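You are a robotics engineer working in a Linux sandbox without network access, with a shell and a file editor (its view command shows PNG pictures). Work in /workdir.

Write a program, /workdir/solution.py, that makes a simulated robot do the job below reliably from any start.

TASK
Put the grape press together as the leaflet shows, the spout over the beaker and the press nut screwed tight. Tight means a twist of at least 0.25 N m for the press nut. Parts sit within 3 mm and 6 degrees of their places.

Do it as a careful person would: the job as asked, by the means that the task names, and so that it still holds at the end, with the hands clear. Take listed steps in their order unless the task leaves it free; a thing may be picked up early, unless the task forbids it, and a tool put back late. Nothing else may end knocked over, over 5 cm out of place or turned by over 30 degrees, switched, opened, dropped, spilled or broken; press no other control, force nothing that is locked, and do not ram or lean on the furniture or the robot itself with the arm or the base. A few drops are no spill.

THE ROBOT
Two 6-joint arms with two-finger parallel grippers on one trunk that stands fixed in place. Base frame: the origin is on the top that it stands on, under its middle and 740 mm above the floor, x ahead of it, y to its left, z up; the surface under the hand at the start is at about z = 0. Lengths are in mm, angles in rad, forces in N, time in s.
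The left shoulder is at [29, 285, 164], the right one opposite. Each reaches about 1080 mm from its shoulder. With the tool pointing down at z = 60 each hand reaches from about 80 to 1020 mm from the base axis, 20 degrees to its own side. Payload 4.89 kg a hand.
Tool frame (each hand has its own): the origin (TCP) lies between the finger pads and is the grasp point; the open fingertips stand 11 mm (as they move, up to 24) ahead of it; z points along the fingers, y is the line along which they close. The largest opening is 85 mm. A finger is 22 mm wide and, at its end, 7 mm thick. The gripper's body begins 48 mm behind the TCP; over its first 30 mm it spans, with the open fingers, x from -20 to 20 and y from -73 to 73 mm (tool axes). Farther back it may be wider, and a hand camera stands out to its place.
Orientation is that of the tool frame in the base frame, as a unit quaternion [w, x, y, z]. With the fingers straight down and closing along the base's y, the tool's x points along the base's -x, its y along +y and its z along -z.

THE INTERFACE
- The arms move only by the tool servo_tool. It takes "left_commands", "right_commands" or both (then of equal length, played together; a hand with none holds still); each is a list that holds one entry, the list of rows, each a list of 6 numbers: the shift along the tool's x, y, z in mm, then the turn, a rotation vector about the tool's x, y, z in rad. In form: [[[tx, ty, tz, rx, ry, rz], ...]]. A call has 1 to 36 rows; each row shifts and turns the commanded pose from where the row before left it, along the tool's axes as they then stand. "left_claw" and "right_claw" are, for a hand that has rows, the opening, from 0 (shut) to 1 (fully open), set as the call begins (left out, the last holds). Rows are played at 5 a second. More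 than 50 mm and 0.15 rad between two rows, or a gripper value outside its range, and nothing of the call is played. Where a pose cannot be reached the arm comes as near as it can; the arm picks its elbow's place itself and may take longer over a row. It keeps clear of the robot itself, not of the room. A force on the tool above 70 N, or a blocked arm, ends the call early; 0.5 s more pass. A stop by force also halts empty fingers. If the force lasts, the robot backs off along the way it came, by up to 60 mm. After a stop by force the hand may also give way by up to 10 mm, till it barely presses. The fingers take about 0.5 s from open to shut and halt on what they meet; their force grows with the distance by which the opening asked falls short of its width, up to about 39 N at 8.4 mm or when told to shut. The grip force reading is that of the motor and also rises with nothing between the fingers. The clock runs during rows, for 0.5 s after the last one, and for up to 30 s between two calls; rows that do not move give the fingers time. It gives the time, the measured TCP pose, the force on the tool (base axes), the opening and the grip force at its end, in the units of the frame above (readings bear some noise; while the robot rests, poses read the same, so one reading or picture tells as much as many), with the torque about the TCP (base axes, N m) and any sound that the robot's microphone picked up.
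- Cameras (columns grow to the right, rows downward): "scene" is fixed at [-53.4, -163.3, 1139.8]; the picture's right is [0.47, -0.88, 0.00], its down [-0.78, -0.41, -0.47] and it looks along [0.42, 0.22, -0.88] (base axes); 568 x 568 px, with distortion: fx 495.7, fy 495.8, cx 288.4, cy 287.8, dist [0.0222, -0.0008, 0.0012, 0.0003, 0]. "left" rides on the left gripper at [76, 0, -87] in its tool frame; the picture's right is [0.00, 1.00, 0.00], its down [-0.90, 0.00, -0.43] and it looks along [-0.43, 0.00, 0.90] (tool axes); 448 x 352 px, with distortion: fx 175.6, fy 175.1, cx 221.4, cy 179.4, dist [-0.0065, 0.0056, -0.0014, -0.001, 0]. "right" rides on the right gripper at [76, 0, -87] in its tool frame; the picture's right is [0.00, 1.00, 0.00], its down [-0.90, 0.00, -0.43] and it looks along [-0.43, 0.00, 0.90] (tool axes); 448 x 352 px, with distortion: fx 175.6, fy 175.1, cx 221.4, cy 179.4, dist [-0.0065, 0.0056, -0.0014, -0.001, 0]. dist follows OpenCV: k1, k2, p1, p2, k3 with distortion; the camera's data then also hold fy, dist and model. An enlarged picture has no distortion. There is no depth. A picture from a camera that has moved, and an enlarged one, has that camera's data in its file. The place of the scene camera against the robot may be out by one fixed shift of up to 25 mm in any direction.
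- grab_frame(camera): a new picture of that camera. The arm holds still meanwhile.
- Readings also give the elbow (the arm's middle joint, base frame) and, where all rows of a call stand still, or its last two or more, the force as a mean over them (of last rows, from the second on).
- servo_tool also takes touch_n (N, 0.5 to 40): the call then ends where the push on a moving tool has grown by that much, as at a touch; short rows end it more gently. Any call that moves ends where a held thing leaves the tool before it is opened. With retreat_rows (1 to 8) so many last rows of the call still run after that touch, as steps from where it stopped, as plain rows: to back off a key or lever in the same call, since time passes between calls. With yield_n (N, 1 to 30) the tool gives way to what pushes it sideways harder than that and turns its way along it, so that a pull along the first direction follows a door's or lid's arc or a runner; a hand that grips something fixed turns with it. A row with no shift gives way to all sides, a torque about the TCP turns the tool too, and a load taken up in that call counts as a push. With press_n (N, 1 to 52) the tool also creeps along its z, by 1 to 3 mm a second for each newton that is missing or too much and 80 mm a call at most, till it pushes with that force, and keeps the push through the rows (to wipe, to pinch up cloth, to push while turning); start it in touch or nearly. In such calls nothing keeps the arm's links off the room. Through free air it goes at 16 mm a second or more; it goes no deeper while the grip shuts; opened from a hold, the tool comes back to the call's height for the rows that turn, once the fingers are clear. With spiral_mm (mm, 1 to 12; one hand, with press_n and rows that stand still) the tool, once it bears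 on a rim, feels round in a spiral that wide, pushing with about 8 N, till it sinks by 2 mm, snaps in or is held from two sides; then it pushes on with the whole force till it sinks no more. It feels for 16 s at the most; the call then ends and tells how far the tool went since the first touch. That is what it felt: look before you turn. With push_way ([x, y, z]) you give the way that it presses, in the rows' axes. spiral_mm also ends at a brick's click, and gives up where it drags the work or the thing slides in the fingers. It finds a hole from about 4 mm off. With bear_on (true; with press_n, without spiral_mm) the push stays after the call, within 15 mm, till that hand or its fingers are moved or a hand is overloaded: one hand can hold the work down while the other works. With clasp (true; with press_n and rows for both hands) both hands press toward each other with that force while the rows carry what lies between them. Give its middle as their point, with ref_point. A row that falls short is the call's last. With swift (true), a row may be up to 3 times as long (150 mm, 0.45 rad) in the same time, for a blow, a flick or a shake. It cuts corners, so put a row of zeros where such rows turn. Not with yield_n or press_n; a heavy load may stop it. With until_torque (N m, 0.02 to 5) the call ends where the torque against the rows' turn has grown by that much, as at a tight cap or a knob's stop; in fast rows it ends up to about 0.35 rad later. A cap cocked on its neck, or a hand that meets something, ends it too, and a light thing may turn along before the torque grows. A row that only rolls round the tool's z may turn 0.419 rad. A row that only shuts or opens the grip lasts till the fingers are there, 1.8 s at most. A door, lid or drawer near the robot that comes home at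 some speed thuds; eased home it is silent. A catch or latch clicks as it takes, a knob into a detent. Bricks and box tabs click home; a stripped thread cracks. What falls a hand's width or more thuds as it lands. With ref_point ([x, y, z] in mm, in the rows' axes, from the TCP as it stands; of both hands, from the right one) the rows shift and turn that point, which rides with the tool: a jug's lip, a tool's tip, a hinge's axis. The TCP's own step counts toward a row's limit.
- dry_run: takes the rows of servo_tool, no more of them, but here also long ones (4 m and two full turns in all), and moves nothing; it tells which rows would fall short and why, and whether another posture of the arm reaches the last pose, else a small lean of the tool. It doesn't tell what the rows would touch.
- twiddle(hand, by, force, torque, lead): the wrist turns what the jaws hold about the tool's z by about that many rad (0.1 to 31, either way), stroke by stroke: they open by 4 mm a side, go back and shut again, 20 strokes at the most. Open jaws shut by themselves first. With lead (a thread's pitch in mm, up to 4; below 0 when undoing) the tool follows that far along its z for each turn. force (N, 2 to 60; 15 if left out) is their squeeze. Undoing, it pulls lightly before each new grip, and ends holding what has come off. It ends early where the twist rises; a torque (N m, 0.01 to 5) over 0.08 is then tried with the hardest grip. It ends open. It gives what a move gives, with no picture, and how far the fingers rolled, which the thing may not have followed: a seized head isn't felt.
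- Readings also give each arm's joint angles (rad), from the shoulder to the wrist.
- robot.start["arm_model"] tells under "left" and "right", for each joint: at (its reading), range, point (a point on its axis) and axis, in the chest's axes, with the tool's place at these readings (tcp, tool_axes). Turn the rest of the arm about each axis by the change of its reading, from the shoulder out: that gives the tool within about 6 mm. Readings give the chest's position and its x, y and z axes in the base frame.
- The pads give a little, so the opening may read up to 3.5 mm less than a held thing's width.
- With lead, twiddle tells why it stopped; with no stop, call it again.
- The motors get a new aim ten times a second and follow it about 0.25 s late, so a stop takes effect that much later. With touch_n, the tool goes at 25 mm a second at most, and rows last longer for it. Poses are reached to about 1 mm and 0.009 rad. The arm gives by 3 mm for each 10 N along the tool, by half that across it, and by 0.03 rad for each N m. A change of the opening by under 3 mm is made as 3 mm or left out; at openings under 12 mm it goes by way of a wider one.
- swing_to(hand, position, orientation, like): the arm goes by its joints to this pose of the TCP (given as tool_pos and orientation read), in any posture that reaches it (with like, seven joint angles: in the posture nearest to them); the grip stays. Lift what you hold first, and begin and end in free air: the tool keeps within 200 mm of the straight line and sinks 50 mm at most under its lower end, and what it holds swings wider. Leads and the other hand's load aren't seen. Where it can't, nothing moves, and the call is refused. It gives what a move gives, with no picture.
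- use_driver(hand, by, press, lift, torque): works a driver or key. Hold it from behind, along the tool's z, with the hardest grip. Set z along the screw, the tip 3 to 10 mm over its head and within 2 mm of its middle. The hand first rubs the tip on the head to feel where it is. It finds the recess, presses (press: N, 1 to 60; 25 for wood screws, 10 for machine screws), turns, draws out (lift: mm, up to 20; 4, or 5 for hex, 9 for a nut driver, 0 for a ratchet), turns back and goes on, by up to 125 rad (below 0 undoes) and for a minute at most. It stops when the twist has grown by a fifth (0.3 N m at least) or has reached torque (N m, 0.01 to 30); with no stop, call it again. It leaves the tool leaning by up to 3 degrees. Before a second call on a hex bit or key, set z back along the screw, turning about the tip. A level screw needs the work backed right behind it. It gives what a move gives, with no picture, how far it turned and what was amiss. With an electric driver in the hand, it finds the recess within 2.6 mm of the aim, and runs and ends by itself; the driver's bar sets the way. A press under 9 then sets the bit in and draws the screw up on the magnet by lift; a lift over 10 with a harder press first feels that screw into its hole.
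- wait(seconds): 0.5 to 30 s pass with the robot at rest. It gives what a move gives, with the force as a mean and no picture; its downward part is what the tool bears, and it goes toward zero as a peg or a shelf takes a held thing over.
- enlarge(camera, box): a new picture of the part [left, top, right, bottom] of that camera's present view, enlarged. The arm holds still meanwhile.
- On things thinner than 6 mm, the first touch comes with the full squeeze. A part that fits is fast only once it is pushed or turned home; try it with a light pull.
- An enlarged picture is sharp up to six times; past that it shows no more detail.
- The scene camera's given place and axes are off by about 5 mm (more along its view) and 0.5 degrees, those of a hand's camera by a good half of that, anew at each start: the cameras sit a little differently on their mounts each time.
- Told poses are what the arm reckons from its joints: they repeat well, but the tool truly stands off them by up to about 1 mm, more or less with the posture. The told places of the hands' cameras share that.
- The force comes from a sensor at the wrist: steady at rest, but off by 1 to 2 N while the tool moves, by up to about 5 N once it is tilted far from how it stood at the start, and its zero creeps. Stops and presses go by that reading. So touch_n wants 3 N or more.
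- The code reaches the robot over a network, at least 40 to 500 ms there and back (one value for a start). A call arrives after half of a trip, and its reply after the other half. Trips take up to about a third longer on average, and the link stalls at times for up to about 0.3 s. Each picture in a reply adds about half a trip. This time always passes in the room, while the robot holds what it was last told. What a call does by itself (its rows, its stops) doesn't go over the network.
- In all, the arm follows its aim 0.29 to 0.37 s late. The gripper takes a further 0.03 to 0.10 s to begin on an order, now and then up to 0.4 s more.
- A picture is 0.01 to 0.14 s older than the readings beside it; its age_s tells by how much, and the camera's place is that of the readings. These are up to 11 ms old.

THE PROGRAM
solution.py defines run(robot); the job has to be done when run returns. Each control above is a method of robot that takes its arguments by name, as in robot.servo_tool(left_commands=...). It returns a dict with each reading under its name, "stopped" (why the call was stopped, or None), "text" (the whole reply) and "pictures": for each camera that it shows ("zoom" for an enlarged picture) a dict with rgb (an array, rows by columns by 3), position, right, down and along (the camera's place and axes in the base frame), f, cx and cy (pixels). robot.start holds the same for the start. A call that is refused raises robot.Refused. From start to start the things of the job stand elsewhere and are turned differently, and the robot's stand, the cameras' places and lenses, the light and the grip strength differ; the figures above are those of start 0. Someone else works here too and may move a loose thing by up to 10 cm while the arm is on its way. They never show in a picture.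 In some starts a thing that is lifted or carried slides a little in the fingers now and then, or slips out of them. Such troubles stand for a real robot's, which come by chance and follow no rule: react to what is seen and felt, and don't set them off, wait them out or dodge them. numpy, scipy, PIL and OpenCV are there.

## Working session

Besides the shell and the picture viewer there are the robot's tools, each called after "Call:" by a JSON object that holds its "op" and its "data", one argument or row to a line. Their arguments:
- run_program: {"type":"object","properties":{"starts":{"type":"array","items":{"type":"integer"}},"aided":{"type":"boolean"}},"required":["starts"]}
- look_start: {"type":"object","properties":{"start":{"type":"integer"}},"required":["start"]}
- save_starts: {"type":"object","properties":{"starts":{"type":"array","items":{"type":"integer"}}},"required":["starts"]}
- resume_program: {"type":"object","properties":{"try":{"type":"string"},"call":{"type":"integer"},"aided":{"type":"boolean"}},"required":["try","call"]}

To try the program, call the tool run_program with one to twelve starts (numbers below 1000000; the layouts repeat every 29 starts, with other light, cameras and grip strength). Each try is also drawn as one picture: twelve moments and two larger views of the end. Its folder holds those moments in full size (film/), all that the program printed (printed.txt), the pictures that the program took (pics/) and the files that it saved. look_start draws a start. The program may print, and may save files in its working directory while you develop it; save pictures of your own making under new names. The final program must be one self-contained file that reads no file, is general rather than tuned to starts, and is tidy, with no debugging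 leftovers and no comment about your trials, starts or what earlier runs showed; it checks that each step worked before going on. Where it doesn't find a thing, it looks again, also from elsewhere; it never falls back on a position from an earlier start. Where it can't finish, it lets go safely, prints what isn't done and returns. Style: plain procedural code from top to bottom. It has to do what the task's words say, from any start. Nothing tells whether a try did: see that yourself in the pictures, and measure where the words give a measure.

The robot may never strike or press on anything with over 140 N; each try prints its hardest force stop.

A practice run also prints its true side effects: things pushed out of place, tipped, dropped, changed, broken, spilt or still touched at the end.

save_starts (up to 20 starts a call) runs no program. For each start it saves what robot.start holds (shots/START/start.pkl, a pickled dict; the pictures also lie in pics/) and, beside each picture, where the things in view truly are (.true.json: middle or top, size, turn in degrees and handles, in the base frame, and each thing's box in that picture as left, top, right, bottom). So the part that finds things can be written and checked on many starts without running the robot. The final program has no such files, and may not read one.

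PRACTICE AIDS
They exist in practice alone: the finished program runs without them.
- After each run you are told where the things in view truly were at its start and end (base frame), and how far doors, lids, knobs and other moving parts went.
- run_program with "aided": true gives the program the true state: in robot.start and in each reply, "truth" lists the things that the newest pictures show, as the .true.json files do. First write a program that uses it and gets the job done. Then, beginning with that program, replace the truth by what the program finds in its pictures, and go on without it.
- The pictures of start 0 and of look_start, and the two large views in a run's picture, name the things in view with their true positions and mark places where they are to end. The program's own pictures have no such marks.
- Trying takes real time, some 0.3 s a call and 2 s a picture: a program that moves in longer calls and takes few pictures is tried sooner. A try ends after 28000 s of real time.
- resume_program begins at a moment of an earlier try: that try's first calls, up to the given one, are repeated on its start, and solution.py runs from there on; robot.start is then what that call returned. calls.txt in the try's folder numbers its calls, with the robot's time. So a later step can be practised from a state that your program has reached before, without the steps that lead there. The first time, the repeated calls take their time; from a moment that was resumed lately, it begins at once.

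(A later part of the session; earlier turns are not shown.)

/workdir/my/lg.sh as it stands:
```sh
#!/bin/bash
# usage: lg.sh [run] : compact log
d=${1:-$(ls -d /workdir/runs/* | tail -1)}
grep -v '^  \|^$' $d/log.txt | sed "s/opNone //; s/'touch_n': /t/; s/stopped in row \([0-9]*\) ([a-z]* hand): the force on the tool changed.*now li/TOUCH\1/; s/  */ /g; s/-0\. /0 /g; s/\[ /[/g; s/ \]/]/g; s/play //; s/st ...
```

```bash
cd /workdir && my/lg.sh | grep -v 'op[0-9]\|t5.0} -> \[[45].* w2[0-9]\|plan right stave\|STEP.*stave' | sed 's/^\[[0-9]* t[0-9]*\] //'
```

```text
fit#0 stave v[0] s0.79 [509.2 -325.4 14.] tilt0.6 d[0.4 -0.6 0.3] rv[0.4 -0.4 -0.2]
settle n1 [-0.3 0.3 0] [2.3 -1.1 -3.8]
fit#1 stave inhand v[1] s0.90 [-1. 0.7 114.7] tilt179.5 d[-1. -0.7 -1.7] rv[-0.4 0.2 0]
fit#2 pan v[1] s0.69 [390.6 69.3 73.8] tilt0.8 d[0.2 0.2 0] rv[0 0. 0.5]
settle n1 [0.2 -0.2 0.3] [-1. 1.5 0.9]
right n12 {t5.0} -> [338.2 68.2 192.4] F[-0.7 1.1 0.4] w8.8 g38.3 TOUCH12
fit#3 stave v[2] s0.79 [337.4 69.2 78.9] tilt0.2 d[-0.2 -1.2 0.6] rv[0 0.1 0.7]
fit#4 stave v[3] s0.83 [510. -269.6 13.6] tilt0.1 d[0.2 -1.7 -0.2] rv[-0.2 0 0.]
settle n1 [0.3 -0.4 0.2] [-4.6 0. 2.3]
fit#5 stave inhand v[4] s0.87 [1. 0.4 113.1] tilt179.5 d[-1. 0.4 -0.1] rv[0.2 0.4 0]
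fit#6 pan v[4] s0.72 [390.1 69.8 74.] tilt0.7 d[0.6 -0.3 0.2] rv[0 0 0.1]
settle n3 [0. 0.2 0.7] [3.4 10.1 2.5]
right n12 {t5.0} -> [347.8 39. 191.6] F[0.1 0.4 0.6] w8.8 g39.1 TOUCH12
fit#7 stave v[5] s0.83 [347.8 38.7 78.3] tilt0.2 d[0.8 0.7 0] rv[0. -0.2 0.2]
fit#8 stave v[6] s0.78 [509.1 -213.9 13.5] tilt0.3 d[-0.1 -1.1 -0.2] rv[-0.1 0.3 0.2]
settle n1 [0.2 0.2 0.3] [-0.2 -0.1 -3.2]
fit#9 stave inhand v[7] s0.71 [-0.4 0. 114.1] tilt179.5 d[0.4 0. -1.1] rv[0. -0.5 0.]
fit#10 pan v[7] s0.68 [390.6 69.4 73.7] tilt0.7 d[0.1 0.2 -0.1] rv[0 0 0.]
settle n3 [0.2 -0.1 -0.6] [-2.9 -4. 0.8]
right n12 {t5.0} -> [375.5 19.6 192.7] F[0.4 0.1 0.7] w8.8 g38.7 TOUCH12
fit#11 stave v[8] s0.79 [375.2 19.1 78.9] tilt0.3 d[0.3 -0.6 0.5] rv[-0.4 0 0.2]
fit#12 stave v[9] s0.83 [508.8 -157.2 13.7] tilt0.2 d[0.6 -1.2 -0.1] rv[-0.1 -0.1 0.2]
settle n1 [-0.1 0.2 0.2] [-1.2 2. -3.4]
right n6 {t5.0} -> [508.5 -157.3 127.1] F[0.6 -0.1 0.8] w19.5 g0.2 
fit#13 stave inhand v[10] s0.77 [0 -0.8 113.6] tilt179.5 d[0. -0.8 -0.6] rv[-0.5 0.1 0.]
fit#14 pan v[10] s0.73 [390.1 69.3 73.8] tilt0.7 d[0.6 0.3 -0.1] rv[0 0 0.2]
settle n2 [-0.2 0 0.2] [-5.3 1.4 -1.6]
right n12 {t5.0} -> [407.2 19.7 192.2] F[0.5 -0.6 0.8] w8.8 g39.2 TOUCH12
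fit#15 stave v[11] s0.77 [407.1 20.1 79.9] tilt0.7 d[-0.2 0.1 1.4] rv[-0.6 -0.2 0.3]
fit#16 stave v[12] s0.86 [508.8 -101.7 13.7] tilt0.2 d[0.1 -1.5 -0.1] rv[-0.2 0.2 -0.2]
settle n3 [0.3 0.7 0.2] [-2.1 -4.5 3.7]
right n6 {t5.0} -> [508.4 -101.6 125.9] F[0.4 0.5 0.2] w19.5 g0.1 
fit#17 stave inhand v[13] s0.76 [0.2 -0.5 112.7] tilt179.7 d[-0.2 -0.5 0.3] rv[-0.3 0.2 0.]
fit#18 pan v[13] s0.76 [390.4 69.6 73.9] tilt0.7 d[0.4 0. 0.1] rv[0 0 0.1]
settle n3 [0.5 0. -0.1] [-4.2 -0.6 2.]
right n12 {t5.0} -> [432.9 39. 191.1] F[0.5 0.1 0.2] w8.8 g39.2 TOUCH12
fit#19 stave v[14] s0.80 [433.1 39.2 78.8] tilt0.9 d[-0.1 0. 0.3] rv[-0.8 0 0.2]
fit#20 stave v[15] s0.84 [454. -325.1 14.1] tilt0.8 d[1. -0.4 0.2] rv[0.4 -0.6 -0.1]
settle n1 [0.5 0 -0.2] [-2.5 2.3 -2.8]
fit#21 stave inhand v[16] s0.73 [-1.5 0.3 113.8] tilt179.4 d[-1.5 -0.3 -0.8] rv[-0.2 0.6 0]
fit#22 pan v[16] s0.66 [390.2 69.3 74.] tilt0.7 d[0.5 0.3 0.2] rv[0 0 0.1]
settle n3 [0. -0.5 0.7] [0.8 3.2 1.8]
right n12 {t5.0} -> [442.3 69.7 192.2] F[0.3 0.3 0.6] w8.8 g38.6 TOUCH12
fit#23 stave v[17] s0.85 [442.6 70.5 78.5] tilt0.5 d[-0.4 -0.3 -0.1] rv[0.3 0.2 0.2]
fit#24 stave v[18] s0.78 [454.6 -270.2 13.6] tilt0.1 d[-0.1 -1.3 -0.3] rv[-0.1 0.1 -0.1]
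settle n1 [0 0 0.2] [2.4 3.4 -2.1]
right n6 {t5.0} -> [454.7 -270. 126.4] F[-0.2 0. -0.1] w19.5 g0.0 
fit#25 stave inhand v[19] s0.89 [-0.9 -0.1 112.8] tilt179.6 d[0.9 -0.1 0.2] rv[-0.1 -0.4 0.]
fit#26 pan v[19] s0.70 [390.5 68.8 73.9] tilt0.7 d[0.2 0.8 0.] rv[0 0 0.2]
settle n2 [0.3 -0.5 0.2] [-0.1 -0.1 -3.6]
right n12 {t5.0} -> [432.2 100.2 191.6] F[0.2 0.3 0.4] w8.8 g39.4 TOUCH12
fit#27 stave v[20] s0.84 [432.6 99.8 78.9] tilt0.1 d[0.7 -0.5 0.3] rv[-0.1 0 0.6]
fit#28 stave v[21] s0.76 [454.3 -214.4 13.8] tilt0.2 d[-0.3 -1.4 -0.1] rv[-0.1 0.2 0.1]
settle n2 [0.1 -0.1 -0.2] [-0.1 1.9 -1.6]
right n6 {t5.0} -> [454.5 -213.8 127.] F[0.2 0.1 -0.2] w19.5 g0.0 
fit#29 stave inhand v[22] s0.84 [-1.6 0.3 113.8] tilt179.3 d[1.6 0.3 -0.8] rv[0.2 -0.6 0]
fit#30 pan v[22] s0.69 [390.6 68.9 73.8] tilt0.7 d[0.2 0.7 0] rv[0. 0 -0.2]
settle n2 [0.2 0 0.2] [3.9 -0.1 4.3]
right n12 {t5.0} -> [405.5 119.7 192.3] F[-0.2 0.1 0.4] w8.8 g38.4 TOUCH12
fit#31 stave v[23] s0.82 [407.2 119.4 78.1] tilt0.4 d[0.8 0.3 -0.4] rv[0. -0.3 -0.4]
fit#32 stave v[24] s0.78 [454.1 -158.3 13.7] tilt0.4 d[-0.1 -1.6 -0.1] rv[-0.2 0.4 0]
settle n3 [0. 0.9 0.4] [-2.1 -1.6 2.6]
right n6 {t5.0} -> [453.9 -157.5 126.5] F[0.1 -0.2 -0.3] w19.5 g0.0 
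fit#33 stave inhand v[25] s0.92 [-0.3 -0.2 113.] tilt179.8 d[0.3 -0.2 0.] rv[-0.1 -0.2 0.]
fit#34 pan v[25] s0.64 [391.1 69.2 73.8] tilt0.7 d[-0.4 0.3 0] rv[0 0 -0.1]
settle n3 [0.2 -0.3 0.5] [1.1 7.3 3.3]
right n12 {t5.0} -> [374.3 119. 191.8] F[0. -0.1 0.3] w8.8 g38.7 TOUCH12
fit#35 stave v[26] s0.87 [374.1 119. 78.6] tilt0.1 d[0 0 0.2] rv[0. 0. 0.1]
fit#36 stave v[27] s0.88 [453.7 -101.8 13.8] tilt0.1 d[0.3 -1.5 0] rv[-0.2 0. 0.1]
settle n3 [-0.1 0 0.3] [-2.4 1. -1.3]
right n6 {t5.0} -> [453.6 -101.6 127.3] F[0.3 0. -0.1] w19.5 g0.1 
fit#37 stave inhand v[28] s0.70 [-0.1 0.2 114.1] tilt179.9 d[0.1 0.2 -1.1] rv[0.1 0.1 0]
fit#38 pan v[28] s0.66 [390.6 69.2 73.8] tilt0.8 d[0.2 0.3 0] rv[0. 0 0.1]
settle n3 [0.6 0.4 0.4] [2.2 1.9 -1.3]
right n12 {t5.0} -> [347.8 99.3 192.5] F[0.7 0.4 -0.1] w8.8 g38.7 TOUCH12
fit#39 stave v[29] s0.88 [347.8 99.8 78.8] tilt0.3 d[-0.2 0.3 0.4] rv[0.3 0.1 0.1]
=== STEP 14 hoop 0
fit#40 hoop v[31] s0.91 [212.7 462. 12.3] tilt11.5 d[1.6 1.6 -1.7] rv[-6. -9.8 0.8]
fit#41 hoop v[31, 32] s0.81 [212.2 462.1 11.5] tilt11.7 d[-0.6 0.1 -0.7] rv[-0.4 0.1 9.2]
plan left hoop dry1 at[255.9 440.7 50.5] z[-0.2 -0.6 -0.8] roll0.2 strain0.0 put z[-0.4 0.5 -0.8] roll0.2
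"left", shift(z=163.5), 15.0)
RuntimeError: the left hand did not get there (out of reach)
end; real 497 s
```

```bash
cd /workdir && ls && cat build.py && cat src/a_head.py
```

```text
build.py
my
pics
runs
shots
solution.py
src
start0
# usage: build.py final | dev [last] [run_dir step]
import sys,glob,pickle,re
a=sys.argv[1:]
s=''.join(open(f).read().rstrip()+'\n\n\n' for f in sorted(glob.glob('/workdir/src/[a-y]_*.py'))).rstrip()+'\n'
if a[0]=='dev':
    s+=open('/workdir/src/z_dev.py').read()
    s+=f"\nLAST={a[1] if len(a)>1 else 99}\n"
    if len(a)>2:
        st=pickle.load(open(f'{a[2]}/state_{a[3]}.pkl','rb'))
        import numpy as np
        st['lens']={h:{**st['lens'][h],'rgb':np.zeros((352,448,0))} for h in ('left','right')}
        s+=f"RESUME=({a[3]},{pickle.dumps(st)!r})\n"
        print(re.search(r'\[(\d+) t\d+\] === STEP '+a[3]+' ',open(a[2]+'/log.txt').read())[0])
    else: s+="RESUME=None\n"
open('/workdir/solution.py','w').write(s)
compile(s,'solution.py','exec')
"""Puts the grape press together as its leaflet shows.

Order: beaker, juice pan, strainer disc, ten staves, top hoop, pressing plate,
two spacer blocks, thrust washer, press nut.

The hand cameras are first calibrated on the press stand. Each part is then found
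by its colour, measured by fitting its edges, gripped, measured again in the
fingers, lowered until it is felt to sit, and checked in a new picture.

Lengths are in mm and angles in rad. Poses are 4 x 4 matrices in the base frame.
"""
import cv2
import numpy as np
from scipy.spatial.transform import Rotation

# The hands.
HANDS = ("left", "right")
DOWN = np.diag([-1.0, 1.0, -1.0, 1.0])
CAMERA_PLACE = np.array([76.0, 0.0, -87.0])
CAMERA_AXES = np.array([[0.0, 1.0, 0.0], [-0.9028, 0.0, -0.43], [-0.43, 0.0, 0.9028]]).T
FULL_OPENING = 85.0
WRIST_LENGTH, WRIST_STEP, WRIST_OFFSET = 242.0, 100.0, 127.0
STILL = [0.0] * 6
PARK = (600.0, 340.0, 440.0)
VIEW_HEIGHT, HOVER = 295.0, 50.0
PALM_LIMIT = 179.0

# Beyond this x stand the leaflet and other things, which are taken to be this high.
WORK_DEPTH, UNKNOWN_TOP = 440.0, 235.0

# The stand: its frame is on the table under the spindle, the beaker's recess at -x.
MAT_TOP, BOARD_TOP, PLATFORM_TOP, SPINDLE_TOP = 14.0, 19.0, 73.0, 225.0
BOARD_MIDDLE = (-40.25, 0.0, BOARD_TOP)
RECESS_X, RECESS_FLOOR = -125.5, 15.0
SOCKET_RADIUS, SOCKET_FLOOR = 52.2, 78.5
SOCKET_ANGLES = np.radians(np.arange(0, 360, 36))
STAVE_SIZE, CHAMFER = np.array([26.0, 9.0, 100.0]), 1.5
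RACK_TOP = 32.0
RACK_PLACES = [(x, y) for y in (-27.5, 27.5) for x in (-112.0, -56.0, 0.0, 56.0, 112.0)]

# Outlines (radius, height) of the round parts, each standing on its foot.
OUTLINES = {
    "beaker": [(0, 0), (26, 3), (26, 42.5), (23.6, 42.5), (23.6, 3.8), (0, 3.8)],
    "pan": [(6.5, 0), (77.2, 0), (78.1, 24.5), (74.7, 24.7), (75, 4), (13, 4.5), (13, 8.6), (6.5, 8.7)],
    "strainer": [(6.7, 0), (42, 0), (42, 3), (12, 3), (12, 17), (6.7, 17)],
    "hoop": [(61.4, 0.5), (64, 0.5), (64, 18), (47.3, 18), (47.6, 16), (58, 15)],
    "plate": [(6.7, 0), (42, 1.5), (42, 13.8), (22, 13.8), (16, 14), (16, 54.8), (6.7, 54.9)],
    "block": [(6.7, 0), (24.9, 1.5), (24.9, 20.4), (23.5, 22), (6.7, 22)],
    "washer": [(6.7, 0), (20, 1), (20, 4.9), (6.7, 4.9)],
    "nut": [(6.3, 0), (16, 0), (16, 3.5), (14, 3.5), (14, 23.7), (6.3, 23.7)],
    "stand": [(0, 67), (60, 67), (60, 73), (6, 73), (6, 221), (4, 225), (0, 225)],
}

# Colours as log(red / green), log(blue / green) and log(green), each with its spread,
# taken from the mean of the mat's and the table's.
COLOURS = {
    "mat": ((-0.19, 0.16, -0.07), (0.08, 0.08, 0.6)),
    "table": ((0.19, -0.16, 0.07), (0.06, 0.07, 0.6)),
    "red": ((1.0, -0.07, -0.8), (0.35, 0.15, 0.7)),
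    "brass": ((0.33, -0.82, 0.15), (0.13, 0.2, 0.7)),
    "iron": ((0.06, 0.04, -0.65), (0.08, 0.08, 0.3)),
    "steel": ((0.08, 0.0, 0.4), (0.07, 0.07, 0.6)),
    "enamel": ((0.06, -0.01, 0.0), (0.07, 0.07, 0.6)),
    "blue": ((-0.1, 0.5, -0.4), (0.13, 0.25, 0.6)),
    "oak": ((0.36, -0.39, 0.0), (0.08, 0.09, 0.5)),
    "birch": ((0.26, -0.35, 0.35), (0.06, 0.08, 0.3)),
    "walnut": ((0.39, -0.19, -0.7), (0.1, 0.08, 0.35)),
    "hole": ((0.1, 0.0, -2.0), (0.4, 0.4, 0.7)),
}

# How each thing looks from above: the height that it is sought at, and rings
# (colour, inner radius, outer radius, height) that have that colour or, with "not", lack it.
LOOKS = {
    "stand": (73, [("iron", 15, 52, 73), ("oak", 72, 90, 19)]),
    "beaker": (58, [("enamel", 0, 19, 58), ("blue", 21, 28, 58), ("not enamel", 45, 60, 30)]),
    "pan": (30, [("red", 15, 72, 30), ("not red", 88, 100, 30)]),
    "strainer": (25, [("steel", 16, 38, 17), ("not steel", 48, 58, 17), ("not steel", 0, 5, 31)]),
    "hoop": (30, [("iron", 50, 62, 30), ("not iron", 0, 38, 20), ("not iron", 74, 84, 20)]),
    "plate": (30, [("birch", 26, 39, 28), ("not birch", 0, 15, 40), ("not birch", 50, 60, 20)]),
    "block": (32, [("walnut", 9, 21, 32), ("hole", 0, 6, 32), ("not walnut", 36, 46, 25)]),
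    "washer": (25, [("brass", 9, 17, 25), ("not brass", 25, 32, 25)]),
    "nut": (36, [("red", 8, 14, 36), ("not red", 24, 40, 30), ("not red", 0, 4, 36)]),
}

# How each part is gripped: the point of its top that lies between the pads, its width there, how far
# the pads reach past that point, how much wider the fingers come and go, and the leans of the tool that suit it.
GRIPS = {
    "beaker": ((0, 0, 46), 52.0, 26.0, (16, 10), (0.0, 0.3, -0.3)),
    "pan": ((0, 76.5, 25), 3.3, 12.0, (10, 9), (0.0,)),
    "strainer": ((0, 0, 17), 24.0, 7.7, (14, 8), (-0.7, 0.96)),
    "stave": ((0, 0, 100), 9.0, 11.0, (11, 5), (0.0,)),
    "hoop": ((0, 55, 18), 18.0, 11.0, (12, 7), (0.5, -0.5, 0.65, -0.65)),
    "plate": ((0, 0, 55), 32.0, 12.0, (14, 6), (0.0,)),
    "block": ((0, 0, 22), 50.0, 14.0, (14, 6), (0.0, 0.25, -0.25, 0.45, -0.45)),
    "washer": ((0, 0, 5), 40.0, 4.4, (14, 8), (0.0,)),
    "nut": ((0, 0, 24), 28.0, 18.0, (14, 12), (0.0,)),
}

# The radius and the height of each part.
SIZES = {"beaker": (27, 47), "pan": (106, 26), "strainer": (42, 17), "stave": (14, 100), "hoop": (64, 18),
         "plate": (42, 55), "block": (25, 22), "washer": (20, 5), "nut": (62, 24)}

STATE = {}


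# ---------------------------------------------------------------- poses

def shift(x=0.0, y=0.0, z=0.0):
    pose = np.eye(4)
    pose[:3, 3] = x, y, z
    return pose


def turn(x=0.0, y=0.0, z=0.0):
    pose = np.eye(4)
    pose[:3, :3] = cv2.Rodrigues(np.array([x, y, z], float))[0]
    return pose


def turned_about(pose, point, vector):
    return shift(*point) @ turn(*vector) @ shift(*-np.asarray(point)) @ pose


def turn_of(pose):
    return Rotation.from_matrix(pose[:3, :3]).as_rotvec()


def place_of(pose):
    return pose[:3, 3].copy()


def moved(pose, points):
    return np.asarray(points, float) @ pose[:3, :3].T + pose[:3, 3]


def inverse(pose):
    return np.linalg.inv(pose)


def length(vector):
    return float(np.linalg.norm(vector))


def unit(vector):
    return np.asarray(vector, float) / length(vector)


def wrapped(angle):
    return (angle + np.pi) % (2 * np.pi) - np.pi


def heading_of(pose):
    return float(np.arctan2(pose[1, 0], pose[0, 0]))


def tilt_of(pose):
    return float(np.arccos(np.clip(pose[2, 2], -1, 1)))


def circle(radius, height, count):
    angles = (np.arange(count) + 0.5) * 2 * np.pi / count
    points = np.stack([radius * np.cos(angles), radius * np.sin(angles), np.full(count, float(height))], 1)
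    return points, np.stack([-np.sin(angles), np.cos(angles), np.zeros(count)], 1)


def segment(start, end, spacing=4.0):
    start, end = np.array(start, float), np.array(end, float)
    count = max(3, int(length(end - start) / spacing))
    points = start + np.outer((np.arange(count) + 0.5) / count, end - start)
    return points, np.tile((end - start) / length(end - start), (count, 1))
```

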